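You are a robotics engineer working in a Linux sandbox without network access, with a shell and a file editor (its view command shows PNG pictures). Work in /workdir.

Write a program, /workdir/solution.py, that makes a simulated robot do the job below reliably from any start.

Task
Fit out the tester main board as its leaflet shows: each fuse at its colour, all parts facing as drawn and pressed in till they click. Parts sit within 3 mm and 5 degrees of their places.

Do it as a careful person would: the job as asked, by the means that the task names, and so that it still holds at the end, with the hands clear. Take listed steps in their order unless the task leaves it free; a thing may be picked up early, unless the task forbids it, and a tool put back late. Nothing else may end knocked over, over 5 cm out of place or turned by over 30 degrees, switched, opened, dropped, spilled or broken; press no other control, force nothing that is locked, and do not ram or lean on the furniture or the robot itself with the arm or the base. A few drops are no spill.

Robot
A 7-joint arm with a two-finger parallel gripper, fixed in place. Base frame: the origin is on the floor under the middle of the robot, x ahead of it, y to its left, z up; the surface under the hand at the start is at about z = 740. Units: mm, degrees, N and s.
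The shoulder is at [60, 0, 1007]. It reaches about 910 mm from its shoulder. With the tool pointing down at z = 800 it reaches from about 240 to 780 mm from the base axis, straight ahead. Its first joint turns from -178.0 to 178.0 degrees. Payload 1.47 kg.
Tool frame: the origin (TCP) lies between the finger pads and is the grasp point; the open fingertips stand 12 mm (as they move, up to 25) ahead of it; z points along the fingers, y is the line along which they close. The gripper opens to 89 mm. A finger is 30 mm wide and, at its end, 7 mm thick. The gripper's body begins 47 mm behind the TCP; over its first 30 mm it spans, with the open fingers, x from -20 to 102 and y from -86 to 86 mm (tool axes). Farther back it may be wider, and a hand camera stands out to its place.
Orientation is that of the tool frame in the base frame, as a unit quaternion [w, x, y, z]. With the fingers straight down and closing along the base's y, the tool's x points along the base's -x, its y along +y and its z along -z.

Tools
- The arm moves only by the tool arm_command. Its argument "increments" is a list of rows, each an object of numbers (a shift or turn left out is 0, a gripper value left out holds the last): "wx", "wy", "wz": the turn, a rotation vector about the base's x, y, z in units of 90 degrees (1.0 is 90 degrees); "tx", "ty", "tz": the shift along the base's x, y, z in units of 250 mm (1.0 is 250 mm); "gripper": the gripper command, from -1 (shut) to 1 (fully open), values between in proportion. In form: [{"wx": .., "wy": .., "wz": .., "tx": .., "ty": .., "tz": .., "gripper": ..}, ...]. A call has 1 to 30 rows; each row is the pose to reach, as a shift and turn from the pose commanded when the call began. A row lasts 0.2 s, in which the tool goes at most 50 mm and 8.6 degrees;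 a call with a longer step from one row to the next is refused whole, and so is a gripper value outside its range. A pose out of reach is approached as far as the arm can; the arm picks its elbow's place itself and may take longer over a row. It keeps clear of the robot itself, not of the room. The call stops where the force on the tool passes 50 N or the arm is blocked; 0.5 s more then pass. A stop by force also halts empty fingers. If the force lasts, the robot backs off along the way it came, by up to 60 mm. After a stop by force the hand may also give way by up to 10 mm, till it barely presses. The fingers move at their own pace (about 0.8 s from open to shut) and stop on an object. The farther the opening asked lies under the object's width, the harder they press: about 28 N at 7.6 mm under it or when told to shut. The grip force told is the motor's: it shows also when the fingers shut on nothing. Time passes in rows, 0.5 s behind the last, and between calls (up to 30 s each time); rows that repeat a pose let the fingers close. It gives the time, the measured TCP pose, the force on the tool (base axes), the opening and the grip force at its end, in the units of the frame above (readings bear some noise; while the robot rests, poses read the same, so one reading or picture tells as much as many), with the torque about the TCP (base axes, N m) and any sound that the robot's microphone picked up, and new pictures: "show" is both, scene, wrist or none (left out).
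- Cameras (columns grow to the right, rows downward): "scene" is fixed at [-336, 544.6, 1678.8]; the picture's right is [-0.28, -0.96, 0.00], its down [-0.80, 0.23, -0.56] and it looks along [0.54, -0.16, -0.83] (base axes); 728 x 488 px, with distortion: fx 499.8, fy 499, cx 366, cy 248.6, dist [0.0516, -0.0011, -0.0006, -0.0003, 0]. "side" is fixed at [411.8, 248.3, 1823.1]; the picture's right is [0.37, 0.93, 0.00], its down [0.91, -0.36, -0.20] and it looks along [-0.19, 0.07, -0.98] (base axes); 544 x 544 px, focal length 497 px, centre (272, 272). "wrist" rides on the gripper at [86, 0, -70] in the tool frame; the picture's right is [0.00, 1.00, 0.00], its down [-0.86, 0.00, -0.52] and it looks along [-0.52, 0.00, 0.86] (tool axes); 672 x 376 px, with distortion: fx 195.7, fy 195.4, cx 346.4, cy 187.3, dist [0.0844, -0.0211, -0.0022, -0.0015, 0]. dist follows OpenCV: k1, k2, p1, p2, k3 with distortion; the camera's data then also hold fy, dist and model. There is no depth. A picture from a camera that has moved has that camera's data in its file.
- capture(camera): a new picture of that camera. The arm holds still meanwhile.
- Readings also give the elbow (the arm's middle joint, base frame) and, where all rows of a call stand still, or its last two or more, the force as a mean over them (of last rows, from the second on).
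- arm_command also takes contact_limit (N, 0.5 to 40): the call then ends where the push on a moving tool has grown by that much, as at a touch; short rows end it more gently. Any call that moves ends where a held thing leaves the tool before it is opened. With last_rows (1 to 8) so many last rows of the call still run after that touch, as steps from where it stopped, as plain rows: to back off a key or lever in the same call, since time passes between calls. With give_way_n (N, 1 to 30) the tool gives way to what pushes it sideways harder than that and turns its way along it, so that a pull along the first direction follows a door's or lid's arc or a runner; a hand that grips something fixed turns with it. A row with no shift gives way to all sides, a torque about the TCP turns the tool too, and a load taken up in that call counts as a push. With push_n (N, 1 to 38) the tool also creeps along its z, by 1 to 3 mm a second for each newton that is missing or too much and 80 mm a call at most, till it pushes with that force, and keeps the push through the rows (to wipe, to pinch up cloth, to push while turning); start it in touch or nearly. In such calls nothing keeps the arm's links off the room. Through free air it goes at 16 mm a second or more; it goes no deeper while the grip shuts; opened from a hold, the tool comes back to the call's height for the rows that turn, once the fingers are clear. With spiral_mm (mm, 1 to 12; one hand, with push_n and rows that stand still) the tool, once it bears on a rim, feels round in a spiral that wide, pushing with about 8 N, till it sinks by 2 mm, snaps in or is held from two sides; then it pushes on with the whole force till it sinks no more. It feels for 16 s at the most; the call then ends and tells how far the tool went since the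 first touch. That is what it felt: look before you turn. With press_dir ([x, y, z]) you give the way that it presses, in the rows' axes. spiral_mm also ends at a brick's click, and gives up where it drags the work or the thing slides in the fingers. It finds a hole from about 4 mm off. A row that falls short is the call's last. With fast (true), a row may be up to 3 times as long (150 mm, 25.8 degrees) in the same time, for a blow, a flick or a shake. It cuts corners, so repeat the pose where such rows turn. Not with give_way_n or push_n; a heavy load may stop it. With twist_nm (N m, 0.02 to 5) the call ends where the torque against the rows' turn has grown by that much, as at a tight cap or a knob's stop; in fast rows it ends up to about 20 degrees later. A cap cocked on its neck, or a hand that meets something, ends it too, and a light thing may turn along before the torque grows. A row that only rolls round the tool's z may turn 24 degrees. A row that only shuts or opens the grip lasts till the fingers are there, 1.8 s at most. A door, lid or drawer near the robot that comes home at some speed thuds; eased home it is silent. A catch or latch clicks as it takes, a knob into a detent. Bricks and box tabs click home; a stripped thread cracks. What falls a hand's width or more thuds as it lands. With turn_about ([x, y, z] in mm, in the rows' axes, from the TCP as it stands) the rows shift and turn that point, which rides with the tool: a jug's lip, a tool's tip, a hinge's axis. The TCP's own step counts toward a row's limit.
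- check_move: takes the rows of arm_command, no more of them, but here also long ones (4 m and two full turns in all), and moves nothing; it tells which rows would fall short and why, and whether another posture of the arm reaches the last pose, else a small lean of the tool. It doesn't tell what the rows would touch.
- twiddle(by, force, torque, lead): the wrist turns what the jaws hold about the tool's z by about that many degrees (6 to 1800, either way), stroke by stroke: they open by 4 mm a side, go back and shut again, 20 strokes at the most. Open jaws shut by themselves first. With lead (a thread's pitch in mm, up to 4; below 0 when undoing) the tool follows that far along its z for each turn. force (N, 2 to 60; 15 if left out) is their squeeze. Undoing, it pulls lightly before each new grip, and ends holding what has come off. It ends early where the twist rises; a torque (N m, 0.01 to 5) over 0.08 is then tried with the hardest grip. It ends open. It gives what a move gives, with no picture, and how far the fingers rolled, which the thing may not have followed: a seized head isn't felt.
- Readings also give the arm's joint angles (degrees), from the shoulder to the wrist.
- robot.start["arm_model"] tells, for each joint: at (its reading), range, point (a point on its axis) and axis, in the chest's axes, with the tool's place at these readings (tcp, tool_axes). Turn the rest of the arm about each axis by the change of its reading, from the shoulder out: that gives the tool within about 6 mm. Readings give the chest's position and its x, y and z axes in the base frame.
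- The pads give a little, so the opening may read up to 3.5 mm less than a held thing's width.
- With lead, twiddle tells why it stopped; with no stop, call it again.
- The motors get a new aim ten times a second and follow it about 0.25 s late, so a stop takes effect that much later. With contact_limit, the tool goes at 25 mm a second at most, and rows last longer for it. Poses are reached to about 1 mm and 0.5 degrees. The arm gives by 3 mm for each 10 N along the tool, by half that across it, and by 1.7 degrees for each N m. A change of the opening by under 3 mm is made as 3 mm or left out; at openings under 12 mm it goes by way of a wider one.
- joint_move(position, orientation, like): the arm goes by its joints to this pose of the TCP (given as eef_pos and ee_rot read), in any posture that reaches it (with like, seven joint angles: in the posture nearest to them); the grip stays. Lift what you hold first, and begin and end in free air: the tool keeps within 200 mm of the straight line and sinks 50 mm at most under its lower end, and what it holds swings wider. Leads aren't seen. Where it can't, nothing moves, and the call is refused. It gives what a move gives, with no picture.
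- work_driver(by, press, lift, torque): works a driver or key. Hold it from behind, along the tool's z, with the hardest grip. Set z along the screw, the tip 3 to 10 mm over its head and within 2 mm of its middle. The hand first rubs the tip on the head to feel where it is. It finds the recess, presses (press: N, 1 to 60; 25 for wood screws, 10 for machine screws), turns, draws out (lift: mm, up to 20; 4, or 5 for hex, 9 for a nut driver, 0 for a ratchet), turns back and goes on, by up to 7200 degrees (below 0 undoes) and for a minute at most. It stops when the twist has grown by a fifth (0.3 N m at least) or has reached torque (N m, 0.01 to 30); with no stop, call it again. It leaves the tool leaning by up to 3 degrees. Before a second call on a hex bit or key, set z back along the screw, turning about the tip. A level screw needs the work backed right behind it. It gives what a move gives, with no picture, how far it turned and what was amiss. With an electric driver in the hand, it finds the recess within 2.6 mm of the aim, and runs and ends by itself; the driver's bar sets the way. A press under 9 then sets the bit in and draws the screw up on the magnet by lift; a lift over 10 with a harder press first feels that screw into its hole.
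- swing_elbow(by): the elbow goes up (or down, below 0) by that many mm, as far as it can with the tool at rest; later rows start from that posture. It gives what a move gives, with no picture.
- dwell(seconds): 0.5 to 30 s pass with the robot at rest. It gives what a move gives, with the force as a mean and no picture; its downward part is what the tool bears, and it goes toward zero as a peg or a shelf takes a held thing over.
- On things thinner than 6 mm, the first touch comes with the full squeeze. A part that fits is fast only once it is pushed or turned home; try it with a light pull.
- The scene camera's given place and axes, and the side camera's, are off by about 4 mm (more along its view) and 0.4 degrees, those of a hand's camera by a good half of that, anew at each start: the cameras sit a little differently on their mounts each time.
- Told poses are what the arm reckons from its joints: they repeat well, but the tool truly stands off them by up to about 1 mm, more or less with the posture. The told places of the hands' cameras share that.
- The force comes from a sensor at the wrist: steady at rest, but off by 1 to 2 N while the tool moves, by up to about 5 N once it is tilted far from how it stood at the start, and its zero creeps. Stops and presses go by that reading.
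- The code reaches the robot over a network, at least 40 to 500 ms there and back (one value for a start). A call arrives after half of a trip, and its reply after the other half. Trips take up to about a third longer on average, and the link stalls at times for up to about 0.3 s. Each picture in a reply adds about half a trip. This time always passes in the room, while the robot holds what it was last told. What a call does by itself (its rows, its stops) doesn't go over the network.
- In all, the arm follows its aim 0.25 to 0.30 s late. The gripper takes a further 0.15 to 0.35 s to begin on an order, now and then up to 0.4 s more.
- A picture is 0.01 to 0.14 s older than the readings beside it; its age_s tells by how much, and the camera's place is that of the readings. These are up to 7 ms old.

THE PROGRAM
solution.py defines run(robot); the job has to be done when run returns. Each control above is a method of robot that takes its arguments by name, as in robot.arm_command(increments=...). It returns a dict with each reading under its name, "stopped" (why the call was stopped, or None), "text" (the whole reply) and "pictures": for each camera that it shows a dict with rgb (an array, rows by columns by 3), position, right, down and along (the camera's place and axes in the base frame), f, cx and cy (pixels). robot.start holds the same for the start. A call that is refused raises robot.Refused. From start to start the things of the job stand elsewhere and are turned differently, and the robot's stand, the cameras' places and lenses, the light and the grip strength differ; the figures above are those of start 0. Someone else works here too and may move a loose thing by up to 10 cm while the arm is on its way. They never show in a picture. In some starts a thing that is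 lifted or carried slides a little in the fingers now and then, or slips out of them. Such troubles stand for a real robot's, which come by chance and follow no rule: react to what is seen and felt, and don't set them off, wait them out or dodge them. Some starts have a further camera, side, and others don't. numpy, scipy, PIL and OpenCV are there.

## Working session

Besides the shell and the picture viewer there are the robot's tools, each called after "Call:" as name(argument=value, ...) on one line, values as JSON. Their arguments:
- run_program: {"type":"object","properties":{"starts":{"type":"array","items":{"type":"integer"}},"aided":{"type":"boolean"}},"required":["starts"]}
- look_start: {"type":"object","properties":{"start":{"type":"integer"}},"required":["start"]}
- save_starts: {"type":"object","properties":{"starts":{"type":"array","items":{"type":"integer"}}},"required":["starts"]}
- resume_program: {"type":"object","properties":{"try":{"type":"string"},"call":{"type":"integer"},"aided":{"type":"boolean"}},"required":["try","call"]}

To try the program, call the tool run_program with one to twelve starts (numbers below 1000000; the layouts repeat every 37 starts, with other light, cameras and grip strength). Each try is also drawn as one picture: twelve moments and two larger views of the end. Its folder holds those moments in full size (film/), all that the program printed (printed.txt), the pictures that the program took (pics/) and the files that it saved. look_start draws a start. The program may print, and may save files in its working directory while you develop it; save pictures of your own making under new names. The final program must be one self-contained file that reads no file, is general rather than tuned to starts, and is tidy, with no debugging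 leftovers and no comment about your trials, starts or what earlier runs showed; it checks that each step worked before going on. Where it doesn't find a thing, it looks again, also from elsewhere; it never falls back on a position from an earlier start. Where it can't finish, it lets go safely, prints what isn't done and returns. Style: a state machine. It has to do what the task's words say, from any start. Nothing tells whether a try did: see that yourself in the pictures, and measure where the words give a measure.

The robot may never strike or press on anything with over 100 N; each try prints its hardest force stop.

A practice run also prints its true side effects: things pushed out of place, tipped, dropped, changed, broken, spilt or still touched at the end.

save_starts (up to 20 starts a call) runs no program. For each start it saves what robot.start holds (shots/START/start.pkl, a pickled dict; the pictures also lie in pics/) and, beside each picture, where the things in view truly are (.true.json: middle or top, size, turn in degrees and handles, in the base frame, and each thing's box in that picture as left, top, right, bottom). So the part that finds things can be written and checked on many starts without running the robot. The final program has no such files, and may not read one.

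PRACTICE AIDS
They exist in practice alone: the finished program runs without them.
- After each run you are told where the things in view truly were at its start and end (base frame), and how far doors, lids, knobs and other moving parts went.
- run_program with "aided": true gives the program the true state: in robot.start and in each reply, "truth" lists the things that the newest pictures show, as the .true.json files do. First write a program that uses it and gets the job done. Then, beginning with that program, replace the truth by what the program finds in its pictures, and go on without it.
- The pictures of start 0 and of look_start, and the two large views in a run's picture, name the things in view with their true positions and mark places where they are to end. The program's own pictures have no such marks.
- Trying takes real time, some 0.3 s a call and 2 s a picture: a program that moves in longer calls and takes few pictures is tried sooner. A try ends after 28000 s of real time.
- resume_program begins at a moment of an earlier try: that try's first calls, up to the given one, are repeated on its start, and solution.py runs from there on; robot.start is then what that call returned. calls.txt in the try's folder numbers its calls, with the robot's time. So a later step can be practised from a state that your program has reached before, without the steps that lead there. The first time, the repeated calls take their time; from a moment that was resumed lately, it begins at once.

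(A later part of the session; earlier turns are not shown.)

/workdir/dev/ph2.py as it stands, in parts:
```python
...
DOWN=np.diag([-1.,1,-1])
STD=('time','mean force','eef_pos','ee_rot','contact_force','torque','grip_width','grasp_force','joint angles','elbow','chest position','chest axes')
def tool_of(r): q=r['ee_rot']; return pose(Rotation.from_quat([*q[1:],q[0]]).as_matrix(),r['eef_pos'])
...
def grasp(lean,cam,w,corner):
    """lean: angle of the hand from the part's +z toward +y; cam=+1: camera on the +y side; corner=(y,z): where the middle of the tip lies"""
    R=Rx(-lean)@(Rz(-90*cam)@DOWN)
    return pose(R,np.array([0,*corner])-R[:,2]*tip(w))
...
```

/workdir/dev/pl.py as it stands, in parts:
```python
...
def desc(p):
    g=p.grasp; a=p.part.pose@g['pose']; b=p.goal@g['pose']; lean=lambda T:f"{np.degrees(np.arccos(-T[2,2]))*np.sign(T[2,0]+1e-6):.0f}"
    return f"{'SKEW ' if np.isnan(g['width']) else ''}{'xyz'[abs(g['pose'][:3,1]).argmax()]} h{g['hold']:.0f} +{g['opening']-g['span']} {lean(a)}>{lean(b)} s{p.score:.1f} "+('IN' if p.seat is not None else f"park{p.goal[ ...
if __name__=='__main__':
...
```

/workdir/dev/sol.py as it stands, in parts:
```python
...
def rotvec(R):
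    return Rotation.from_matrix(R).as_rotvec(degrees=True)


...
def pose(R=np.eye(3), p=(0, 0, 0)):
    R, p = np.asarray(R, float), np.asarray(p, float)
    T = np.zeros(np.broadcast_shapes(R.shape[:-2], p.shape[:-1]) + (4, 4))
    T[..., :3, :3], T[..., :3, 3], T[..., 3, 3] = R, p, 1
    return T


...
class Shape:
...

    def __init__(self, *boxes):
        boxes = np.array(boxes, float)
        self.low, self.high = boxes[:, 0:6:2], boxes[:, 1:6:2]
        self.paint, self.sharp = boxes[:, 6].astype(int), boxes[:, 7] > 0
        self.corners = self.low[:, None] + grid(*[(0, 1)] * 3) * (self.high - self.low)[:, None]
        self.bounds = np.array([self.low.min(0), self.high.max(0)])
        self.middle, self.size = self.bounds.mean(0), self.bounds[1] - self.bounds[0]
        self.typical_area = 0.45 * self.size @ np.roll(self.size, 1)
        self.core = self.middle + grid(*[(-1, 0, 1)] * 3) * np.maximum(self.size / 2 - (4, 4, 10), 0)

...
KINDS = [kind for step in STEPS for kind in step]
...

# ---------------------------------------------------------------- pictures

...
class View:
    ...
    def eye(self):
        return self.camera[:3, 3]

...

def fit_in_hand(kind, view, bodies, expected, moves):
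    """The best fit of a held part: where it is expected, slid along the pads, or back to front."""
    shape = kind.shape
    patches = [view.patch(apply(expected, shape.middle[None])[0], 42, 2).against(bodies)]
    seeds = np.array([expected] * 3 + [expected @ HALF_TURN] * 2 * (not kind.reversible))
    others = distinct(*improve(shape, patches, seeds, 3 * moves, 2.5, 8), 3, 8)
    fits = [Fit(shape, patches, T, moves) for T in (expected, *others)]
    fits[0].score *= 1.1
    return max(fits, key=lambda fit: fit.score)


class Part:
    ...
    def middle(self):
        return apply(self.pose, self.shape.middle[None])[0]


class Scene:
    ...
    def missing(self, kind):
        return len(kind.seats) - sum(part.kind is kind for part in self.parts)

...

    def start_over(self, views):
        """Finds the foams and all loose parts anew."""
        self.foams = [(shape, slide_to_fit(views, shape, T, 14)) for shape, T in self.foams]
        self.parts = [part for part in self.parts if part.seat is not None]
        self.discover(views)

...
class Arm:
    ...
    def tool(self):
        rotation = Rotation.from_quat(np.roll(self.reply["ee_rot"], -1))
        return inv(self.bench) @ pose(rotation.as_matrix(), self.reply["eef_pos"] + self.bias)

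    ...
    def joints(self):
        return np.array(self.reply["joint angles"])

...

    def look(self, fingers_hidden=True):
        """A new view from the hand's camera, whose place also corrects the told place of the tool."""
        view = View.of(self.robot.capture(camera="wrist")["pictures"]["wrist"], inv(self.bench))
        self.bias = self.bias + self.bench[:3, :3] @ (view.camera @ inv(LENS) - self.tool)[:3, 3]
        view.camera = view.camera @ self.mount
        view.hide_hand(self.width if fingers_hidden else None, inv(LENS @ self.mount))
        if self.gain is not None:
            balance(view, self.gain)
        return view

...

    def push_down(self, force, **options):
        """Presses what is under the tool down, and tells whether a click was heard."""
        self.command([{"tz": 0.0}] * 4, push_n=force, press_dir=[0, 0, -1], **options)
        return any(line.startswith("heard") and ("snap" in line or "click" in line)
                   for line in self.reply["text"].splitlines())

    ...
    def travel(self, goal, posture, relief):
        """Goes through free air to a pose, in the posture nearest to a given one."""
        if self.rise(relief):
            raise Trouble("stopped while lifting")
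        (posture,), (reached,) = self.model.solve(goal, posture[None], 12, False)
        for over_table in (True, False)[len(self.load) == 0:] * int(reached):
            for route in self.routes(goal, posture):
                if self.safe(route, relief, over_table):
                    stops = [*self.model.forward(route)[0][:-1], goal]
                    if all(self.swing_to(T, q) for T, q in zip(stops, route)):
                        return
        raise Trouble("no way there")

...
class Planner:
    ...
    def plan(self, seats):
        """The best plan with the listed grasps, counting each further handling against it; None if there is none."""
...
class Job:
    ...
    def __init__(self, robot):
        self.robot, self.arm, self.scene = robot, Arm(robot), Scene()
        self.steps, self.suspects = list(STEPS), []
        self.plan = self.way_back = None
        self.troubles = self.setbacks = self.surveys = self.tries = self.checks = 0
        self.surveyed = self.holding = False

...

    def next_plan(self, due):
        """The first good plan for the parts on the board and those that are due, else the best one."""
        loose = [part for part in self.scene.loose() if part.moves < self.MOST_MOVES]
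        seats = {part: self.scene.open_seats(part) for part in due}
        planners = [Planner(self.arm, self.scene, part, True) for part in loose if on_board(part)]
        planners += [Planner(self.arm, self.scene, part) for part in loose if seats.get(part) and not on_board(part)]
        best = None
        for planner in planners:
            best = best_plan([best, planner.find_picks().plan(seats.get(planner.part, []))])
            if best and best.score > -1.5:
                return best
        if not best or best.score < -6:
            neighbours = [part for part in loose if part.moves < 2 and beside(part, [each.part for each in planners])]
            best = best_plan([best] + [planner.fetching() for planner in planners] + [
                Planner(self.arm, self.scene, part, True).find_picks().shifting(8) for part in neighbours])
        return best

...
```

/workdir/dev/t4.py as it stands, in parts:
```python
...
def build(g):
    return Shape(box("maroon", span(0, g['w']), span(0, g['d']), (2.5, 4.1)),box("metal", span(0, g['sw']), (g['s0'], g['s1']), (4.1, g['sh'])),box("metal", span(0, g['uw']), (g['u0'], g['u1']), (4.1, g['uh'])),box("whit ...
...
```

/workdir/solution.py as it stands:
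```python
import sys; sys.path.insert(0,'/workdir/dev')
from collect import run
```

```bash
cd /workdir; ls runs/011_start0 runs/011_start0/pics | head -20; head -5 runs/011_start0/calls.txt | cut -c1-200
cat > dev/hook.py <<'E'


# ================= DEV HOOK
import pickle as _pk, time as _tm, traceback as _tb
_L=open('log.txt','a',buffering=1); _E=[]; _n=[0]
def _log(*a): print(*[np.array2string(np.round(x,1),separator=',').replace(' ','') if isinstance(x,np.ndarray) else (f'{x:.2f}' if isinstance(x,(float,np.floating)) else x) for x in a],file=_L)
def _dev(A,B): return np.r_[(A-B)[:3,3],rotvec(A[:3,:3]@B[:3,:3].T)]
def _desc(p):
    g=p.grasp; a=p.part.pose@g['pose']; b=p.goal@g['pose']; lean=lambda T:f"{np.degrees(np.arccos(min(1,-T[2,2])))*np.sign(T[2,0]+1e-6):.0f}"
    return f"{p.part.kind.name} {p.part.middle.round().astype(int).tolist()} up{p.part.pose[2,:3].round(1).tolist()} ".replace(', ',',')+f"{'SKEW ' if np.isnan(g['width']) else ''}{'xyz'[abs(g['pose'][:3,1]).argmax()]} h{g['hold']:.0f} +{g['opening']-g['span']} {lean(a)}>{lean(b)} s{p.score:.1f} "+(f'IN {p.seat[0,3]:.0f}' if p.seat is not None else f"park{p.goal[:2,3].round().astype(int).tolist()} up{p.goal[2,:3].round().astype(int).tolist()}".replace(' ',''))
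def _snap(tag,**k):
    j=_J[0]; _E.append(dict(tag=tag,n=_n[0],parts=[(KINDS.index(p.kind),p.pose.copy(),p.seat is not None) for p in j.scene.parts],foams=[T for _,T in j.scene.foams],bench=j.arm.bench,mount=j.arm.mount,gain=j.arm.gain,tool=j.arm.tool,joints=j.arm.joints,width=j.arm.width,
        part=j.scene.parts.index(j.plan.part) if j.plan and j.plan.part in j.scene.parts else None,grasp=j.plan and j.plan.grasp.copy(),goal=j.plan and j.plan.goal,**k)); _pk.dump(_E[-1],_P); _P.flush()
_P=open('events.pkl','ab'); _J=[]
def _wrap(o,name,after=None,before=None):
    f=getattr(o,name) if not isinstance(o,dict) else o[name]
    def g(*a,**k):
        pre=before(*a,**k) if before else None
        t=_tm.process_time(); r=f(*a,**k)
        if after: after(r,pre,_tm.process_time()-t,*a,**k)
        return r
    g.__name__=name
    o.__setitem__(name,g) if isinstance(o,dict) else setattr(o,name,g)
def _looked(v,pre,t,arm,**k): _n[0]+=1; v.n=_n[0]; _snap('look',camera=v.camera,hidden=k.get('fingers_hidden',True))
_wrap(Arm,'look',_looked); _wrap(Job,'__init__',before=lambda j,r:_J.append(j))
_wrap(Job,'next_plan',lambda p,pre,t,j,due:(_log(f"[{j.arm.reply['time']:.0f}s] PLAN",p and _desc(p),f'cpu{t:.0f}',*( ['q',p.part.fit.quality,'l',int(p.part.fit.lead)] if p and not p.part.moves else [])),_snap('plan')))
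def _parts(ps):
    for p in ps: _log('   ',p.kind.name,p.middle,p.pose[2,:3],'q',p.fit.quality,'l',int(p.fit.lead))
_wrap(Scene,'start_over',lambda r,pre,t,s,v:(_log('SURVEY',len(v),'parts',len(s.parts),f'cpu{t:.0f}','missing',[k.name for k in KINDS if s.missing(k)],'mount',_dev(_J[0].arm.mount,np.eye(4))),_snap('survey')))
def _rev(r,pre,t,s,v,pt):
    _log('  EXAMINE',pt,[x.n for x in v],f'cpu{t:.0f}','dropped',[(p.kind.name,p.middle.round().tolist(),round(p.fit.quality,1)) for p in pre if p not in s.parts])
    for p in s.parts:
        if p not in pre or pre[p] is not p.pose: _log('   ','new' if p not in pre else _dev(p.pose,pre[p]),p.kind.name,p.middle,p.pose[2,:3],'q',p.fit.quality,'l',int(p.fit.lead))
    _snap('revise',point=pt)
_wrap(Scene,'revise',_rev,lambda s,v,pt:{p:p.pose for p in s.parts})
_F=[]; _wrap(Fit,'__init__',lambda r,pre,t,f,*a,**k:(_F.append(f),_F.__delitem__(slice(0,-8))))
_wrap(Scene,'confirm',lambda r,pre,t,s,p,v:_log('  confirm',v.n,r,_dev(p.pose,pre)[[0,1,5]],'q',np.array([f.quality for f in _F[-2:]]),'a',int(_F[-1].area)),lambda s,p,v:p.pose)
def _inh(f,pre,t,kind,v,bodies,exp,moves):
    T=_J[0].arm.tool; _log('  inhand',v.n,_dev(inv(T)@f.pose@pose(p=kind.shape.middle),inv(T)@exp@pose(p=kind.shape.middle)),'c',f.colours,'e',f.edges,'a',int(f.area),'w',_J[0].arm.width); _snap('inhand',expected=exp,fit=f.pose)
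_wrap(globals(),'fit_in_hand',_inh)
def _ease(r,pre,t,a,goal,force,*k):
    if r>1: _log('  ease left',r,(a.tool-goal)[:3,3],'F',np.array(a.reply['contact_force']),(a.reply['stopped'] or '')[:45])
_wrap(Arm,'ease_to',_ease)
def _push(r,pre,t,a,force,**k):
    j=_J[0]; home=j.offset@j.plan.goal@j.plan.grasp['pose']; _log('  push',r,'off',j.offset[:2,3],'from',(pre[0]-home)[:3,3],'to',_dev(a.tool,home),f"{a.reply['time']-pre[1]:.0f}s",[l[-22:] for l in a.reply['text'].split('\n') if 'since' in l or 'heard' in l],(a.reply['stopped'] or '')[17:50])
_wrap(Arm,'push_down',_push,lambda a,f,**k:(a.tool,a.reply['time']))
def _cmd(r,pre,t,a,*x,**k):
    s=a.reply['stopped']; h=[l for l in a.reply['text'].split('\n') if l.startswith('heard')]
    if 'push_n' not in k and (h or s and 'as much as was asked' not in s): _log('  !!',s and s[:100],h,a.tool[:3,3],'w',a.width,'F',np.array(a.reply['contact_force']),a.joints.round())
_wrap(Arm,'command',_cmd)
def _sw(r,pre,t,a,g,q):
    if not r or abs(a.joints-q).max()>15 or 'heard' in a.reply['text']: _log('  swing',r,q.round(),a.joints.round(),[l for l in a.reply['text'].split('\n') if l.startswith('heard')])
_wrap(Arm,'swing_to',_sw)
_wrap(Trouble,'__init__',before=lambda e,m:_log('  TROUBLE',m,_J[0].arm.tool[:3,3],'w',_J[0].arm.width,(_J[0].arm.reply.get('stopped') or '')[:90],_J[0].arm.joints.round()))
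def _car(j):
    p=j.plan
    if getattr(j,'_seen',None) is not p and _E[-1]['tag']!='plan' and not any(e['tag']=='plan' for e in _E[-2:]): _log('  replan','BACK' if p is j.way_back else _desc(p))
    if not np.isnan(p.grasp['width']) and abs(j.arm.width-p.grasp['width'])>1.2: _log('  width',j.arm.width,p.grasp['width'])
_wrap(Job,'carry',before=_car)
_wrap(Scene,'in_seat',lambda r,pre,t,s,p,v:_log('  seat',r,p.kind.name,_dev(_F[-2].pose,p.pose),'q',_F[-2].quality,'rev',_F[-1].score/_F[-2].score))
_run=run
def run(robot):
    try: _run(robot)
    except Exception: _log(_tb.format_exc()); raise
    finally: _log('END',_J[0].arm.reply['time'],'pictures',_n[0],'cpu',_tm.process_time(),'troubles',_J[0].troubles)
E
cat > dev/build.py <<'E'
import glob,sys,os
os.chdir('/workdir')
s=''.join(open(f).read() for f in sorted(glob.glob('src/*.py'))).rstrip()+'\n'
open('dev/sol.py','w').write(s)
if '-f' in sys.argv: open('solution.py','w').write(s)
if '-d' in sys.argv: open('solution.py','w').write(s+open('dev/hook.py').read())
E
python3 dev/build.py -d; python3 -m pyflakes solution.py 2>&1 | head
```

```text
runs/011_start0:
calls.txt
film
film.png
pics
printed.txt
solution.py
survey.pkl

runs/011_start0/pics:
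000_scene.json
000_scene.png
000_side.json
000_side.png
000_wrist.json
000_wrist.png
003_wrist.json
003_wrist.png
005_wrist.json
005_wrist.png
1 7.0 s joint_move
2 7.3 s capture
3 9.4 s joint_move
4 9.7 s capture
5 11.5 s joint_move
python3.13: No module named pyflakes
```

Call:
run_program(starts=[0])

```text
start 0: the program ran to its end; ended at 2163 s after 1278 calls; force stops 0; side effects: none; picture: runs/012_start0/film.png
truly, at the start (base frame, mm): load module middle [226.0, 291.0, 754.0], turned 120.0 degrees; load module middle [549.0, 242.0, 754.0], turned 73.0 degrees; load module middle [547.0, 352.0, 754.0], turned -160.0 degrees; load module middle [479.0, 163.0, 754.0], turned -102.0 degrees; blue relay middle [114.0, 381.0, 751.0], turned -46.0 degrees; blue relay middle [-26.0, 624.0, 751.0], turned 116.0 degrees; blue relay middle [305.0, 516.0, 763.0], turned 45.0 degrees; blue relay middle [139.0, 436.0, 765.0], turned -117.0 degrees; green blade fuse middle [-35.0, 465.0, 744.0], turned 119.0 degrees; red blade fuse middle [45.0, 620.0, 765.0], turned -45.0 degrees; yellow blade fuse middle [20.0, 424.0, 744.0], turned 160.0 degrees; orange blade fuse middle [-66.0, 579.0, 744.0], turned 170.0 degrees; green terminal block middle [611.0, 292.0, 747.0], turned -37.0 degrees; green terminal block middle [220.0, 227.0, 747.0], turned -65.0 degrees; green terminal block middle [177.0, 355.0, 747.0], turned 172.0 degrees; green terminal block middle [392.0, 85.0, 747.0], turned -37.0 degrees
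truly, at the end (base frame, mm): load module middle [341.0, 427.0, 770.0], turned -46.0 degrees; load module middle [222.0, 545.0, 770.0], turned -46.0 degrees; load module middle [262.0, 505.0, 770.0], turned -45.0 degrees; load module middle [301.0, 466.0, 770.0], turned -44.0 degrees; blue relay middle [235.0, 478.0, 778.0], turned -45.0 degrees; blue relay middle [314.0, 400.0, 778.0], turned -45.0 degrees; blue relay middle [275.0, 439.0, 778.0], turned -45.0 degrees; blue relay middle [195.0, 518.0, 778.0], turned -45.0 degrees; green blade fuse middle [167.0, 490.0, 773.0], turned 135.0 degrees; red blade fuse middle [207.0, 451.0, 773.0], turned -45.0 degrees; yellow blade fuse middle [247.0, 411.0, 773.0], turned 135.0 degrees; orange blade fuse middle [286.0, 372.0, 773.0], turned 135.0 degrees; green terminal block middle [611.0, 292.0, 747.0], turned -37.0 degrees; green terminal block middle [220.0, 227.0, 747.0], turned -65.0 degrees; green terminal block middle [177.0, 355.0, 747.0], turned 172.0 degrees; green terminal block middle [396.0, 89.0, 747.0], turned -37.0 degrees
survey: no way there
survey: no way there
insert: the relay does not go in
insert: the relay does not go in
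approach: no way there
set_down: something is in the way of the terminal block
set_down: something is in the way of the terminal block
set_down: something is in the way of the terminal block
survey: no way there
survey: no way there
survey: stopped on the way
set_down: something is in the way of the terminal block
set_down: something is in the way of the terminal block
set_down: something is in the way of the terminal block
set_down: something is in the way of the terminal block
set_down: something is in the way of the terminal block
set_down: something is in the way of the terminal block
Not fitted: 4 terminal block, 1 controller
```

```bash
cd /workdir; cut -c1-210 runs/012_start0/log.txt | head -170
```

```text
  swing False [129.,29.,-13.,99.,-23.,54.,103.] [39.,2.,2.,102.,0.,77.,-139.] []
  swing False [129.,29.,-13.,99.,-23.,54.,103.] [83.,-2.,2.,122.,-13.,63.,-10.] []
  swing False [129.,29.,-13.,99.,-23.,54.,103.] [83.,-2.,2.,122.,-13.,63.,-11.] []
  swing False [129.,29.,-13.,99.,-23.,54.,103.] [111.,16.,-3.,110.,-22.,57.,69.] []
  swing False [129.,29.,-13.,99.,-23.,54.,103.] [116.,23.,-3.,104.,-25.,57.,88.] []
  swing False [122.,24.,-8.,100.,-23.,59.,94.] [116.,23.,-3.,104.,-25.,57.,88.] []
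  swing False [129.,27.,-13.,98.,-23.,57.,102.] [116.,20.,-3.,103.,-24.,60.,87.] []
  swing False [120.,22.,-6.,100.,-23.,61.,91.] [116.,20.,-3.,103.,-24.,60.,87.] []
  swing False [122.,23.,-8.,100.,-23.,60.,94.] [116.,19.,-2.,102.,-24.,63.,85.] []
  swing False [122.,21.,-8.,96.,-22.,66.,91.] [116.,19.,-2.,102.,-24.,63.,85.] []
  swing False [116.,16.,-2.,96.,-22.,71.,82.] [116.,19.,-2.,102.,-24.,63.,85.] []
  swing False [120.,19.,-6.,96.,-22.,67.,88.] [116.,19.,-2.,102.,-24.,63.,85.] []
  swing False [116.,16.,-2.,96.,-22.,71.,82.] [116.,19.,-2.,102.,-24.,63.,85.] []
  swing False [122.,19.,-8.,93.,-22.,71.,90.] [116.,19.,-2.,102.,-24.,63.,85.] []
  swing False [116.,15.,-2.,92.,-22.,76.,81.] [116.,19.,-2.,102.,-24.,63.,85.] []
  swing False [120.,18.,-6.,92.,-22.,72.,86.] [116.,19.,-2.,102.,-24.,63.,85.] []
  swing False [116.,15.,-2.,92.,-22.,76.,81.] [116.,19.,-2.,102.,-24.,63.,85.] []
  swing False [123.,18.,-7.,86.,-21.,78.,87.] [116.,19.,-2.,102.,-24.,63.,85.] []
  swing False [116.,15.,-2.,84.,-21.,83.,78.] [116.,19.,-2.,102.,-24.,63.,85.] []
  swing False [120.,17.,-6.,85.,-21.,80.,84.] [116.,19.,-2.,102.,-24.,63.,85.] []
  swing False [116.,15.,-2.,84.,-21.,83.,78.] [116.,19.,-2.,102.,-24.,63.,85.] []
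  swing False [123.,19.,-7.,75.,-21.,87.,83.] [116.,19.,-2.,102.,-24.,63.,85.] []
  swing False [116.,17.,-2.,71.,-21.,93.,75.] [116.,19.,-2.,102.,-24.,63.,85.] []
  swing False [120.,18.,-5.,74.,-21.,89.,80.] [116.,19.,-2.,102.,-24.,63.,85.] []
  swing False [116.,17.,-2.,71.,-21.,93.,75.] [116.,19.,-2.,102.,-24.,63.,85.] []
  TROUBLE no way there [-328.6,-148.8,170.6] w 88.80  [116.,19.,-2.,102.,-24.,63.,85.]
  swing False [132.,28.,-13.,103.,-24.,53.,107.] [112.,18.,1.,98.,-24.,67.,85.] []
  swing False [122.,22.,-6.,101.,-24.,60.,96.] [112.,18.,1.,98.,-24.,67.,85.] []
  swing False [132.,28.,-13.,103.,-24.,53.,107.] [112.,18.,1.,98.,-24.,67.,85.] []
  swing False [119.,21.,-3.,100.,-24.,62.,92.] [112.,18.,1.,98.,-24.,67.,85.] []
  swing False [122.,22.,-6.,101.,-24.,60.,96.] [112.,18.,1.,98.,-24.,67.,85.] []
  swing False [122.,21.,-6.,100.,-23.,63.,95.] [112.,18.,1.,98.,-24.,67.,85.] []
  swing False [132.,26.,-13.,102.,-23.,56.,106.] [112.,17.,2.,96.,-24.,70.,83.] []
  swing False [119.,19.,-3.,97.,-23.,68.,90.] [112.,17.,2.,96.,-24.,70.,83.] []
  swing False [113.,16.,2.,93.,-23.,74.,82.] [112.,17.,2.,96.,-24.,70.,83.] []
  swing False [122.,19.,-6.,96.,-23.,69.,92.] [112.,17.,2.,96.,-24.,70.,83.] []
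  swing False [113.,16.,2.,89.,-23.,78.,80.] [112.,17.,2.,96.,-24.,70.,83.] []
  swing False [119.,17.,-3.,94.,-23.,72.,88.] [112.,17.,2.,96.,-24.,70.,83.] []
  swing False [113.,16.,2.,89.,-23.,78.,80.] [112.,17.,2.,96.,-24.,70.,83.] []
  swing False [123.,17.,-5.,92.,-22.,74.,91.] [112.,17.,2.,96.,-24.,70.,83.] []
  swing False [113.,16.,2.,83.,-22.,84.,79.] [112.,17.,2.,96.,-24.,70.,83.] []
  swing False [119.,17.,-3.,89.,-22.,77.,86.] [112.,17.,2.,96.,-24.,70.,83.] []
  swing False [113.,16.,2.,83.,-22.,84.,79.] [112.,17.,2.,96.,-24.,70.,83.] []
  swing False [123.,17.,-5.,84.,-22.,81.,88.] [112.,17.,2.,96.,-24.,70.,83.] []
  swing False [113.,18.,2.,73.,-22.,92.,76.] [112.,17.,2.,96.,-24.,70.,83.] []
  swing False [119.,17.,-3.,81.,-22.,85.,84.] [112.,17.,2.,96.,-24.,70.,83.] []
  swing False [113.,18.,2.,73.,-22.,92.,76.] [112.,17.,2.,96.,-24.,70.,83.] []
  swing False [123.,18.,-5.,73.,-21.,91.,84.] [112.,17.,2.,96.,-24.,70.,83.] []
  swing False [114.,23.,2.,55.,-23.,104.,72.] [112.,17.,2.,96.,-24.,70.,83.] []
  swing False [120.,19.,-3.,68.,-22.,95.,80.] [112.,17.,2.,96.,-24.,70.,83.] []
  swing False [114.,23.,2.,55.,-23.,104.,72.] [112.,17.,2.,96.,-24.,70.,83.] []
  TROUBLE no way there [-332.,-147.9,220.5] w 88.80  [112.,17.,2.,96.,-24.,70.,83.]
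SURVEY 19 parts 17 cpu24 missing [] mount [-0.5,0.,-2.5,-0.1,0.1,0.1]
[102s] PLAN relay [-90,-79,11] up[0.0,1.0,-0.0] x h15 +14 -0>-0 s0.3 park[183,-120]up[0,1,0] cpu2 q 4.09 l 554
  confirm 20 True [0.3,0.2,-0.4] q [4.5,4.5] a 1118
  inhand 21 [-1.,-0.,0.8,-0.1,-1.1,0.3] c 2.62 e 0.64 a 1096 w 27.90
  ease left 3.07 [-0.1,0.2,3.1] F [-0.2,0.5,0.4] stopped in row 5: the force on the tool chang
[157s] PLAN load module [337,74,0] up[-0.0,-0.0,1.0] x h15 +14 0>0 s3.3 IN -108 cpu2 q 2.36 l 1016
  confirm 22 True [0.1,0.1,-0.2] q [2.,2.] a 892
  inhand 23 [-1.4,-0.2,0.8,-0.,0.5,-0.1] c 1.92 e 0.62 a 949 w 30.00
  push True off [-0.2,0.6] from [0.1,0.4,10.] to [0.,-2.2,-1.,3.7,0.,-0.4] 10s ['ch: [-0.9, -2.0, -6.5]', 'heard: snap']  it sank and bears again, or is h
[193s] PLAN load module [258,151,0] up[-0.0,-0.0,1.0] x h14 +14 -8>-8 s-0.0 park[280,140]up[0,0,1] cpu2 q 2.50 l 1085
  confirm 24 True [0.2,-0.2,-0.4] q [2.3,2.3] a 916
  inhand 25 [-0.5,0.5,1.1,0.2,0.3,0.1] c 0.78 e 0.67 a 959 w 30.00
  ease left 3.36 [0.2,0.2,3.4] F [-0.2,0.,0.7] stopped in row 5: the force on the tool chang
[221s] PLAN load module [280,140,0] up[0.0,0.0,1.0] x h11 +14 8>8 s3.5 IN -52 cpu1
  confirm 26 True [0.2,-0.5,1.] q [2.2,2.2] a 880
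  inhand 27 [0.6,-0.1,-0.,-0.2,-1.4,0.3] c 1.44 e 0.50 a 899 w 30.00
  push True off [-0.1,0.2] from [-0.4,-0.1,9.5] to [0.9,-2.5,0.1,2.3,0.2,0.2] 10s ['ch: [-0.1, -2.5, -6.5]', 'heard: snap']  it sank and bears again, or is h
[257s] PLAN load module [344,-31,0] up[-0.0,0.0,1.0] x h10 +14 8>8 s3.3 IN 4 cpu1 q 2.65 l 1243
  confirm 28 True [-0.7,-0.3,0.4] q [2.7,2.7] a 894
  inhand 29 [-0.6,0.,0.7,0.1,-3.5,0.2] c 1.78 e 0.51 a 903 w 30.00
  push True off [-0.1,0.4] from [-0.5,0.3,10.2] to [-0.3,-1.6,-0.9,-0.,-0.6,0.4] 10s ['ch: [-1.3, -1.7, -7.6]', 'heard: snap']  it sank and bears again, or is h
[291s] PLAN load module [74,-119,0] up[-0.0,0.0,1.0] x h11 +14 0>0 s2.8 IN 60 cpu1 q 2.67 l 1288
  confirm 30 False [0.,0.,0.] q [-2.,-1.7] a 899
  EXAMINE [73.9,-119.3,0.] [31, 32, 33] cpu2 dropped [('load module', [77.0, -120.0, 1.0], np.float64(-1.9))]
    new load module [1.6,-156.7,0.] [-0.,-0.,1.] q 3.03 l 1245
[306s] PLAN load module [2,-157,0] up[-0.0,-0.0,1.0] x h15 +14 7>8 s2.9 IN 60 cpu1 q 3.03 l 1245
  confirm 34 True [-0.2,-0.1,0.1] q [2.6,2.6] a 881
  ease left 1.37 [-0.6,1.,0.7] F [-0.6,0.9,0.6] 
  inhand 35 [-1.,0.5,0.3,0.3,-0.1,0.1] c 1.68 e 0.55 a 902 w 30.00
  push True off [0.,0.3] from [0.,0.6,9.6] to [-0.4,-1.,-0.,1.2,-0.1,-0.6] 12s ['ch: [-0.8, -0.4, -6.0]', 'heard: snap']  it sank and bears again, or is h
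[347s] PLAN relay [170,-120,-3] up[0.0,1.0,-0.0] x h16 +14 -38>52 s0.8 park[170,-120]up[0,0,1] cpu1
  confirm 36 True [-1.2,0.1,0.5] q [4.7,4.6] a 1001
  inhand 37 [-2.5,-0.3,7.3,135.9,7.1,-117.5] c 2.65 e 0.63 a 731 w 27.90
  replan relay [169,-120,-3] up[0.0,1.0,-0.0] x h16 +14 136>46 s1.1 park[280,140]up[0,0,1]
  inhand 38 [-0.5,-0.,0.4,0.1,-0.6,-0.2] c 2.61 e 0.57 a 735 w 27.90
  ease left 1.02 [0.7,-0.3,0.7] F [-0.3,0.,-0.1] 
[387s] PLAN relay [280,140,7] up[0.0,0.0,1.0] x h18 +14 0>0 s4.3 IN -108 cpu2
  confirm 39 True [6.6,3.2,-1.3] q [1.5,4.5] a 1028
[393s] PLAN relay [287,143,7] up[0.0,0.0,1.0] x h18 +14 8>8 s4.2 IN -108 cpu2
  confirm 40 True [-0.4,-0.1,0.3] q [4.3,4.3] a 922
  inhand 41 [-1.,0.2,0.3,-0.,0.,0.1] c 2.36 e 0.54 a 998 w 27.90
  push False off [-0.2,0.4] from [0.1,0.7,10.8] to [6.4,-3.4,7.2,1.,-0.2,-2.1] 11s ['uch: [2.5, -7.4, -0.4]'] 
  inhand 42 [-0.1,0.,0.5,-0.2,3.,0.1] c 2.17 e 0.51 a 1021 w 27.90
  push False off [-0.2,0.1] from [-0.1,-0.7,11.] to [9.9,0.8,6.9,0.6,0.2,-1.9] 10s ['uch: [7.9, -6.5, -0.2]'] 
  inhand 43 [0.7,-0.1,-0.3,0.,1.,-0.] c 2.19 e 0.45 a 1026 w 27.90
  ease left 1.03 [0.5,0.9,-0.1] F [-0.7,0.4,-0.3] 
  push False off [0.1,0.3] from [0.5,0.9,10.5] to [9.2,2.6,7.6,0.4,0.3,-0.] 6s ['ouch: [7.7, -5.0, 0.0]'] 
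  TROUBLE the relay does not go in [-98.7,21.1,63.1] w 27.90  [71.,21.,4.,117.,-5.,38.,34.]
  replan BACK
  ease left 4.08 [0.4,0.7,4.] F [-0.9,0.4,1.] stopped in row 5: the force on the tool chang
  EXAMINE [286.2,143.1,6.8] [44, 45, 46] cpu2 dropped []
    [3.000e-01,1.000e-01,6.000e-01,-1.000e+00,-5.000e-01,1.794e+02] relay [286.4,143.2,7.4] [-0.,0.,1.] q 4.55 l 61
  EXAMINE [-108.,19.,10.8] [47, 48, 49] cpu0 dropped []
[492s] PLAN relay [286,143,7] up[-0.0,0.0,1.0] x h18 +14 1>0 s4.6 IN -108 cpu2
  confirm 50 True [0.1,0.5,0.2] q [4.3,4.3] a 994
  ease left 1.32 [-0.,0.9,0.9] F [-0.7,0.4,0.5] 
  inhand 51 [0.3,-0.6,0.4,-0.1,-3.,-0.1] c 2.35 e 0.58 a 1025 w 27.90
  push False off [-0.3,0.4] from [-0.3,-0.4,11.4] to [1.8,-3.4,0.3,3.2,1.4,0.5] 9s ['uch: [0.0, -3.7, -6.5]']  it sank and bears again, or is h
  ease left 2.03 [-0.3,0.9,1.8] F [-0.6,1.5,3.5] 
  push True off [-0.3,0.4] from [0.2,2.5,14.9] to [-0.6,5.8,12.9,-2.2,-3.,89.9] 2s ['heard: snap'] 
[546s] PLAN relay [-69,-135,-3] up[0.0,1.0,-0.0] x h16 +14 -38>52 s0.6 park[280,140]up[0,0,1] cpu1 q 4.08 l 396
  confirm 52 True [-0.,0.7,0.4] q [4.6,4.6] a 988
  swing False [21.,22.,2.,138.,-31.,-35.,12.] [85.,-18.,6.,162.,-72.,26.,-68.] []
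  swing False [61.,3.,-23.,133.,-137.,-23.,43.] [85.,-23.,7.,162.,-63.,28.,-78.] []
  swing False [23.,27.,1.,138.,-28.,-38.,9.] [82.,-22.,-36.,158.,-16.,10.,-78.] []
  swing False [18.,17.,4.,138.,-37.,-30.,17.] [80.,-30.,-31.,154.,-17.,22.,-77.] []
  inhand 53 [3.4,-1.,3.8,124.8,2.4,-128.6] c 2.48 e 0.62 a 646 w 27.90
  replan relay [-69,-134,-3] up[0.0,1.0,-0.0] x h16 +14 126>36 s0.7 park[170,-120]up[0,0,1]
  inhand 54 [-0.6,-0.1,0.6,0.1,-0.3,-0.3] c 2.61 e 0.66 a 637 w 27.90
  ease left 3.36 [0.7,-0.2,3.3] F [-0.9,0.1,1.1] stopped in row 5: the force on the tool chang
[593s] PLAN relay [170,-120,7] up[0.0,0.0,1.0] x h18 +14 -8>-8 s4.5 IN -52 cpu2
  confirm 55 False [0.,0.,0.] q [-0.6,0.5] a 1016
  EXAMINE [170.,-120.,6.8] [56, 57, 58] cpu3 dropped [('relay', [159.0, -117.0, 7.0], np.float64(0.8))]
    new relay [154.9,-120.1,-3.2] [0.,1.,-0.] q 4.28 l 556
[608s] PLAN relay [155,-120,-3] up[0.0,1.0,-0.0] x h16 +14 53>-37 s0.8 park[170,-120]up[0,0,1] cpu2 q 4.28 l 556
  confirm 59 True [-0.3,-0.2,0.3] q [4.4,4.4] a 1101
  inhand 60 [-0.4,-0.1,0.4,0.1,1.2,-0.1] c 2.10 e 0.56 a 1117 w 27.90
  ease left 4.07 [0.3,0.2,4.1] F [-2.,1.7,0.4] stopped in row 5: the force on the tool chang
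[646s] PLAN relay [170,-120,7] up[0.0,0.0,1.0] x h18 +14 -8>-8 s4.7 IN -52 cpu2
  confirm 61 True [0.3,-0.4,0.4] q [4.8,4.8] a 1036
  inhand 62 [-1.,-0.4,1.2,0.2,1.1,-0.2] c 2.34 e 0.55 a 1097 w 27.90
  ease left 1.05 [-0.8,-0.6,0.3] F [-1.1,1.1,-0.5] 
  push True off [-0.2,0.1] from [-0.8,-0.6,10.9] to [1.,-3.1,-0.3,2.6,1.2,0.4] 8s ['ch: [-1.0, -2.8, -5.9]', 'heard: snap']  it sank and bears again, or is h
[677s] PLAN relay [-29,95,9] up[0.9,0.0,-0.5] y h19 +14 -0>-30 s-1.8 park[42,-130]up[1,0,0] cpu1 q 3.66 l 205
  EXAMINE [-28.9,95.1,9.4] [63, 64, 65] cpu2 dropped []
    [0.,0.,0.1,-0.3,0.5,-0.5] relay [-28.8,95.1,9.5] [0.9,-0.,-0.5] q 3.79 l 168
[686s] PLAN relay [-29,95,10] up[0.9,-0.0,-0.5] y h19 +14 0>-30 s0.7 park[42,-130]up[1,0,0] cpu1 q 3.79 l 168
  confirm 66 True [0.,-0.3,0.6] q [3.7,3.7] a 856
  ease left 1.04 [0.5,-0.3,-0.9] F [-1.4,0.5,-0.4] 
  swing True [82.,-0.,-2.,142.,-28.,60.,-36.] [66.,0.,15.,141.,-28.,60.,-36.] []
  inhand 67 [-1.,-0.4,0.,-0.1,-0.1,-0.6] c 2.32 e 0.66 a 776 w 21.90
  ease left 4.17 [-0.3,-0.,4.2] F [-1.6,1.1,0.7] stopped in row 5: the force on the tool chang
[718s] PLAN relay [55,-130,0] up[1.0,0.0,-0.0] y h17 +14 45>-45 s0.6 IN 4 cpu1
  confirm 68 True [-0.7,-0.4,-1.] q [4.4,4.4] a 784
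  inhand 69 [0.2,0.5,0.2,0.2,0.1,0.5] c 1.66 e 0.58 a 802 w 21.90
  push False off [-0.4,-0.1] from [0.3,0.1,11.] to [0.5,-1.5,4.3,1.3,-0.1,-1.5] 18s ['ch: [-1.1, -1.3, -2.7]'] 
  inhand 70 [0.1,0.1,0.3,0.3,1.3,-0.2] c 1.34 e 0.57 a 797 w 21.90
  push False off [-0.2,0.] from [-0.3,0.3,10.5] to [2.7,-0.1,-0.6,0.1,5.4,-0.2] 10s ['uch: [2.0, -2.4, -7.5]']  it sank and bears again, or is h
  ease left 2.80 [-0.6,-0.,2.7] F [-1.3,0.5,0.6] stopped in row 3: the force on the tool chang
  push True off [-0.2,0.] from [-22.3,-0.2,22.8] to [-24.9,2.7,21.5,0.6,-46.2,-0.6] 2s ['heard: snap'] 
[788s] PLAN relay [-340,-62,-3] up[0.0,1.0,-0.0] x h9 +8 -30>-30 s-5.6 park[-133,-130]up[0,1,0] cpu1 q 4.08 l 488
  confirm 71 True [-0.2,-0.2,-0.6] q [4.4,4.4] a 1069
  inhand 72 [-1.4,0.1,0.8,-0.2,-0.5,-0.2] c 2.56 e 0.39 a 908 w 27.90
  ease left 4.07 [-0.6,0.9,3.9] F [-1.3,1.4,0.6] stopped in row 5: the force on the tool chang
[814s] PLAN relay [-120,-130,-3] up[0.0,1.0,-0.0] x h17 +14 -30>60 s0.4 park[-120,-130]up[0,0,1] cpu1
  confirm 73 True [-1.8,-0.8,0.1] q [4.7,4.7] a 1033
  inhand 74 [0.7,-1.3,5.2,-146.4,-6.3,104.6] c 2.41 e 0.54 a 721 w 27.90
  replan relay [-122,-131,-3] up[0.0,1.0,-0.0] x h17 +14 139>49 s1.3 park[-355,-65]up[0,0,1]
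  inhand 75 [-2.2,0.4,3.,1.1,2.1,0.1] c 2.60 e 0.60 a 722 w 27.90
  replan relay [-122,-131,-3] up[0.0,1.0,-0.0] x h17 +14 137>47 s1.4 park[-355,-65]up[0,0,1]
  inhand 76 [-0.,-0.,0.,0.,0.,-0.] c 2.60 e 0.61 a 719 w 27.90
[852s] PLAN relay [-355,-65,7] up[0.0,0.0,1.0] x h18 +14 0>0 s4.8 IN 60 cpu1
  confirm 77 True [8.3,-0.4,0.5] q [1.4,3.5] a 1019
[858s] PLAN relay [-347,-65,7] up[0.0,0.0,1.0] x h18 +14 0>0 s4.8 IN 60 cpu1
  confirm 78 True [2.1,-1.4,0.2] q [3.4,4.5] a 995
  inhand 79 [0.2,-0.1,-0.,0.3,-2.4,-0.4] c 2.36 e 0.57 a 1033 w 28.50
  push False off [-0.,-0.] from [0.4,-0.1,10.4] to [-2.9,-2.2,7.7,0.1,0.2,-0.3] 18s ['uch: [-3.0, 1.4, -0.2]'] 
  inhand 80 [-0.4,0.,0.,0.,-1.,0.1] c 2.36 e 0.56 a 1027 w 27.90
```

```bash
cd /workdir; cut -c1-190 runs/012_start0/log.txt | tail -n +171 | grep -v 'swing False' | head -75;  cut -c1-190 runs/012_start0/log.txt | grep 'swing False' | tail -n +54 | awk 'NR%12==1' | head; tail -1 runs/012_start0/log.txt; grep -i refus runs/012_start0/calls.txt | cut -c1-400 | sed -n '1p;5p;55p;70p'
```

```text
  push False off [0.1,0.2] from [-0.2,0.1,9.7] to [8.7,2.,8.3,0.5,0.1,0.8] 7s ['ouch: [7.8, -5.2, 0.0]'] 
  inhand 81 [-3.2,0.5,2.1,-2.1,-0.1,-1.8] c 2.22 e 0.48 a 1066 w 27.90
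  replan relay [-345,-67,7] up[0.0,0.0,1.0] x h18 +14 4>4 s4.7 IN 60
  inhand 82 [1.1,-0.1,-1.4,0.3,-2.4,0.1] c 2.39 e 0.50 a 1044 w 27.90
  push False off [0.2,0.3] from [0.6,-0.4,10.2] to [1.5,-4.,6.3,1.2,1.,1.] 18s ['ch: [-1.5, -3.0, -0.6]'] 
  TROUBLE the relay does not go in [62.3,13.9,61.2] w 27.90  [53.,10.,4.,136.,1.,27.,12.]
  replan BACK
  ease left 3.91 [-0.1,-0.2,3.9] F [-1.,1.1,0.7] stopped in row 5: the force on the tool chang
  EXAMINE [-344.6,-66.8,6.8] [83, 84, 85] cpu1 dropped []
    [1.,-1.4,0.6,-0.5,-0.7,179.8] relay [-343.7,-68.3,7.4] [-0.,0.,1.] q 4.36 l 43
    [0.1,0.1,0.2,0.1,0.6,-0.3] orange fuse [-335.9,-122.7,-9.7] [0.,-1.,0.] q 3.89 l 2835
  EXAMINE [60.,19.,10.8] [86, 87, 88] cpu1 dropped []
[962s] PLAN relay [-344,-68,7] up[-0.0,0.0,1.0] x h18 +14 -15>-15 s3.7 IN 60 cpu1
  confirm 89 True [0.2,0.2,-0.4] q [4.4,4.4] a 1082
  inhand 90 [0.1,0.3,-0.1,-0.2,0.6,0.1] c 2.28 e 0.51 a 1113 w 27.90
  ease left 1.42 [-0.1,0.7,1.2] F [-1.3,1.4,-0.3] 
  push False off [0.1,0.2] from [-0.1,0.7,11.8] to [-2.,1.2,1.2,-1.4,-3.,-0.3] 16s ['uch: [-0.8, 1.8, -5.7]']  it sank and bears again, or is h
  ease left 2.45 [1.,0.3,2.2] F [-1.,1.,0.9] stopped in row 3: the force on the tool chang
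  push True off [0.1,0.2] from [0.7,-6.7,17.1] to [2.,-5.,15.9,12.5,11.6,89.] 2s ['heard: snap'] 
[1017s] PLAN red fuse [-287,-15,10] up[0.0,0.0,1.0] x h12 +14 1>0 s3.7 IN -52 cpu1 q 3.89 l 2062
  confirm 91 True [0.1,-0.3,1.1] q [3.6,3.6] a 529
  inhand 92 [-1.1,-0.1,0.4,0.1,0.2,0.1] c 0.94 e 0.52 a 688 w 29.10
  push True off [0.1,-0.1] from [-0.4,0.2,15.7] to [-0.5,-0.8,-0.9,-0.2,-0.2,0.7] 4s ['h: [-1.2, -0.8, -12.3]', 'heard: snap']  it sank and bears again, or is h
[1045s] PLAN yellow fuse [-165,-171,-10] up[-0.0,-1.0,0.0] x h6 +14 -27>60 s-0.9 IN 4 cpu1 q 4.42 l 3245
  confirm 93 True [0.2,0.5,-0.2] q [4.2,4.2] a 652
  inhand 94 [0.1,-0.3,-0.1,-0.1,-0.1,0.] c 2.55 e 0.47 a 395 w 29.10
  push True off [0.2,-0.3] from [-0.9,-0.4,15.] to [-0.2,-1.8,-4.7,9.4,-0.1,0.3] 5s ['h: [-0.9, -1.1, -13.4]', 'heard: snap']  it sank and bears again, or is h
[1084s] PLAN green fuse [-234,-181,-10] up[-0.0,1.0,0.0] x h11 +14 3>3 s-0.9 park[-157,-129]up[0,1,0] cpu2 q 4.20 l 2996
  confirm 95 True [0.2,0.,0.1] q [4.1,4.1] a 814
  inhand 96 [-0.9,-0.2,0.5,0.2,1.9,0.1] c 2.11 e 0.68 a 700 w 29.10
  ease left 4.34 [0.1,-0.3,4.3] F [-0.9,1.,0.6] stopped in row 5: the force on the tool chang
[1113s] PLAN green fuse [-155,-125,-11] up[0.0,1.0,0.1] x h7 +14 42>-45 s-1.1 IN -108 cpu0
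  confirm 97 True [0.3,-0.4,-0.1] q [3.8,3.8] a 839
  inhand 98 [-0.7,-0.1,-0.3,0.,4.7,-0.] c 2.11 e 0.71 a 830 w 29.10
  replan green fuse [-155,-125,-11] up[0.0,1.0,0.1] x h7 +14 37>37 s-1.3 park[276,140]up[0,1,0]
  inhand 99 [-0.7,-0.3,-0.2,0.2,-8.9,-0.1] c 2.04 e 0.64 a 848 w 29.10
  replan green fuse [-155,-125,-11] up[0.0,1.0,0.1] x h7 +14 46>46 s-1.9 park[276,140]up[0,1,0]
  inhand 100 [0.4,-0.1,-0.5,0.,-0.9,0.1] c 2.15 e 0.45 a 850 w 29.10
  ease left 4.97 [0.1,0.5,4.9] F [-1.2,1.,0.6] stopped in row 5: the force on the tool chang
[1156s] PLAN green fuse [280,140,-11] up[0.0,1.0,0.1] x h7 +14 -27>60 s-0.8 IN -108 cpu0
  TROUBLE no way there [297.8,140.1,75.4] w 43.20  [10.,52.,11.,70.,32.,83.,-127.]
  EXAMINE [297.8,140.1,0.] [101, 102, 103] cpu4 dropped []
    [-0.4,0.5,-0.,-0.,-0.,-0.4] green fuse [279.6,140.4,-10.5] [0.,1.,0.1] q 3.75 l 3104
    [-0.,-0.,0.,0.,-0.,-0.1] terminal block [345.5,153.1,-6.8] [0.,1.,-0.] q 4.34 l 646
[1171s] PLAN green fuse [280,140,-11] up[0.0,1.0,0.1] x h7 +14 49>-37 s-1.0 IN -108 cpu0
  confirm 104 True [0.,-0.2,0.3] q [3.8,3.8] a 852
  inhand 105 [0.3,0.3,1.1,-0.3,3.9,0.2] c 1.70 e 0.76 a 850 w 29.10
  push True off [0.,0.4] from [0.8,0.1,15.1] to [-1.1,-0.5,-5.9,10.1,0.2,-0.6] 5s ['ch: [-0.9, 0.1, -13.9]', 'heard: snap']  it sank and bears again, or is h
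[1212s] PLAN orange fuse [-336,-123,-10] up[0.0,-1.0,0.0] x h5 +8 -5>-4 s-4.3 park[-89,-130]up[0,-1,0] cpu0 q 3.89 l 2835
  confirm 106 True [0.1,0.1,0.1] q [3.9,3.9] a 725
  ease left 1.16 [-0.8,-0.5,0.7] F [-1.3,0.9,0.] 
  inhand 107 [0.1,-0.5,0.4,0.,0.9,0.] c 1.88 e 0.56 a 609 w 29.10
  ease left 4.52 [-0.5,-0.6,4.5] F [-1.7,0.7,1.] stopped in row 5: the force on the tool chang
[1237s] PLAN orange fuse [-85,-130,-11] up[0.0,-1.0,0.1] x h6 +14 -34>53 s-1.7 IN 60 cpu0
  confirm 108 True [-0.7,0.3,0.1] q [4.4,4.4] a 608
  ease left 1.15 [-0.4,1.,0.4] F [-1.1,0.9,-0.1] 
  inhand 109 [-0.2,-0.2,-0.8,-0.2,-1.1,-0.1] c 2.33 e 0.58 a 357 w 29.10
  push True off [0.4,-0.] from [0.,-0.5,15.3] to [-0.1,-2.1,-6.,10.2,-0.,-0.3] 5s ['h: [-1.5, -1.3, -13.7]', 'heard: snap']  it sank and bears again, or is h
[1274s] PLAN terminal block [338,-148,-7] up[0.0,1.0,0.0] x h12 +14 -30>60 s-1.2 park[340,-125]up[0,0,1] cpu3 q 4.26 l 605
  confirm 110 True [-0.3,0.8,0.1] q [4.6,4.6] a 789
  inhand 111 [-0.8,-0.1,0.2,-0.1,-0.7,0.1] c 2.08 e 0.66 a 625 w 30.90
  ease left 22.48 [0.1,-0.2,22.5] F [-1.9,0.8,0.] stopped in row 3: the force on the tool chang
  TROUBLE something is in the way of the terminal block [363.,-125.1,33.1] w 30.90 stopped in row 3: the force on the tool changed by as much as was asked; the commanded pos [-28.,40.,23.,10
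  replan BACK
  ease left 4.47 [-0.2,0.6,4.4] F [-0.9,0.6,0.4] stopped in row 5: the force on the tool chang
  EXAMINE [337.4,-147.3,-6.8] [112, 113, 114] cpu1 dropped []
    [0.2,-0.2,0.7,0.3,-0.3,0.1] terminal block [337.6,-147.5,-6.1] [0.,1.,-0.] q 4.51 l 620
  EXAMINE [340.,-125.,-5.8] [115, 116, 117] cpu2 dropped []
    [-0.2,-0.2,-0.7,-0.3,0.3,0.] terminal block [337.4,-147.7,-6.8] [0.,1.,0.] q 4.34 l 647
[1340s] PLAN terminal block [337,-148,-7] up[0.0,1.0,0.0] x h12 +14 -30>60 s-1.5 park[335,-125]up[0,0,1] cpu1
  confirm 118 True [0.1,0.4,-0.4] q [4.5,4.5] a 792
  inhand 119 [-0.7,0.2,0.4,0.1,-0.7,0.] c 1.96 e 0.68 a 629 w 30.90
  ease left 21.63 [0.3,-0.7,21.6] F [-1.7,1.4,-0.1] stopped in row 3: the force on the tool chang
  TROUBLE something is in the way of the terminal block [355.2,-114.1,32.5] w 30.90 stopped in row 3: the force on the tool changed by as much as was asked; the commanded pos [-21.,52.,31.,9
  replan BACK
  swing False [18.,17.,4.,138.,-37.,-30.,17.] [80.,-30.,-31.,154.,-17.,22.,-77.] []
  swing False [17.,-42.,93.,166.,4.,-5.,69.] [47.,-53.,40.,142.,2.,44.,33.] []
  swing False [119.,17.,-6.,110.,-22.,57.,78.] [119.,19.,-6.,112.,-23.,54.,80.] []
  swing False [119.,11.,-6.,99.,-20.,73.,72.] [119.,19.,-6.,112.,-23.,54.,80.] []
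END 2162.40 pictures 258 cpu 173.18 troubles 17
```

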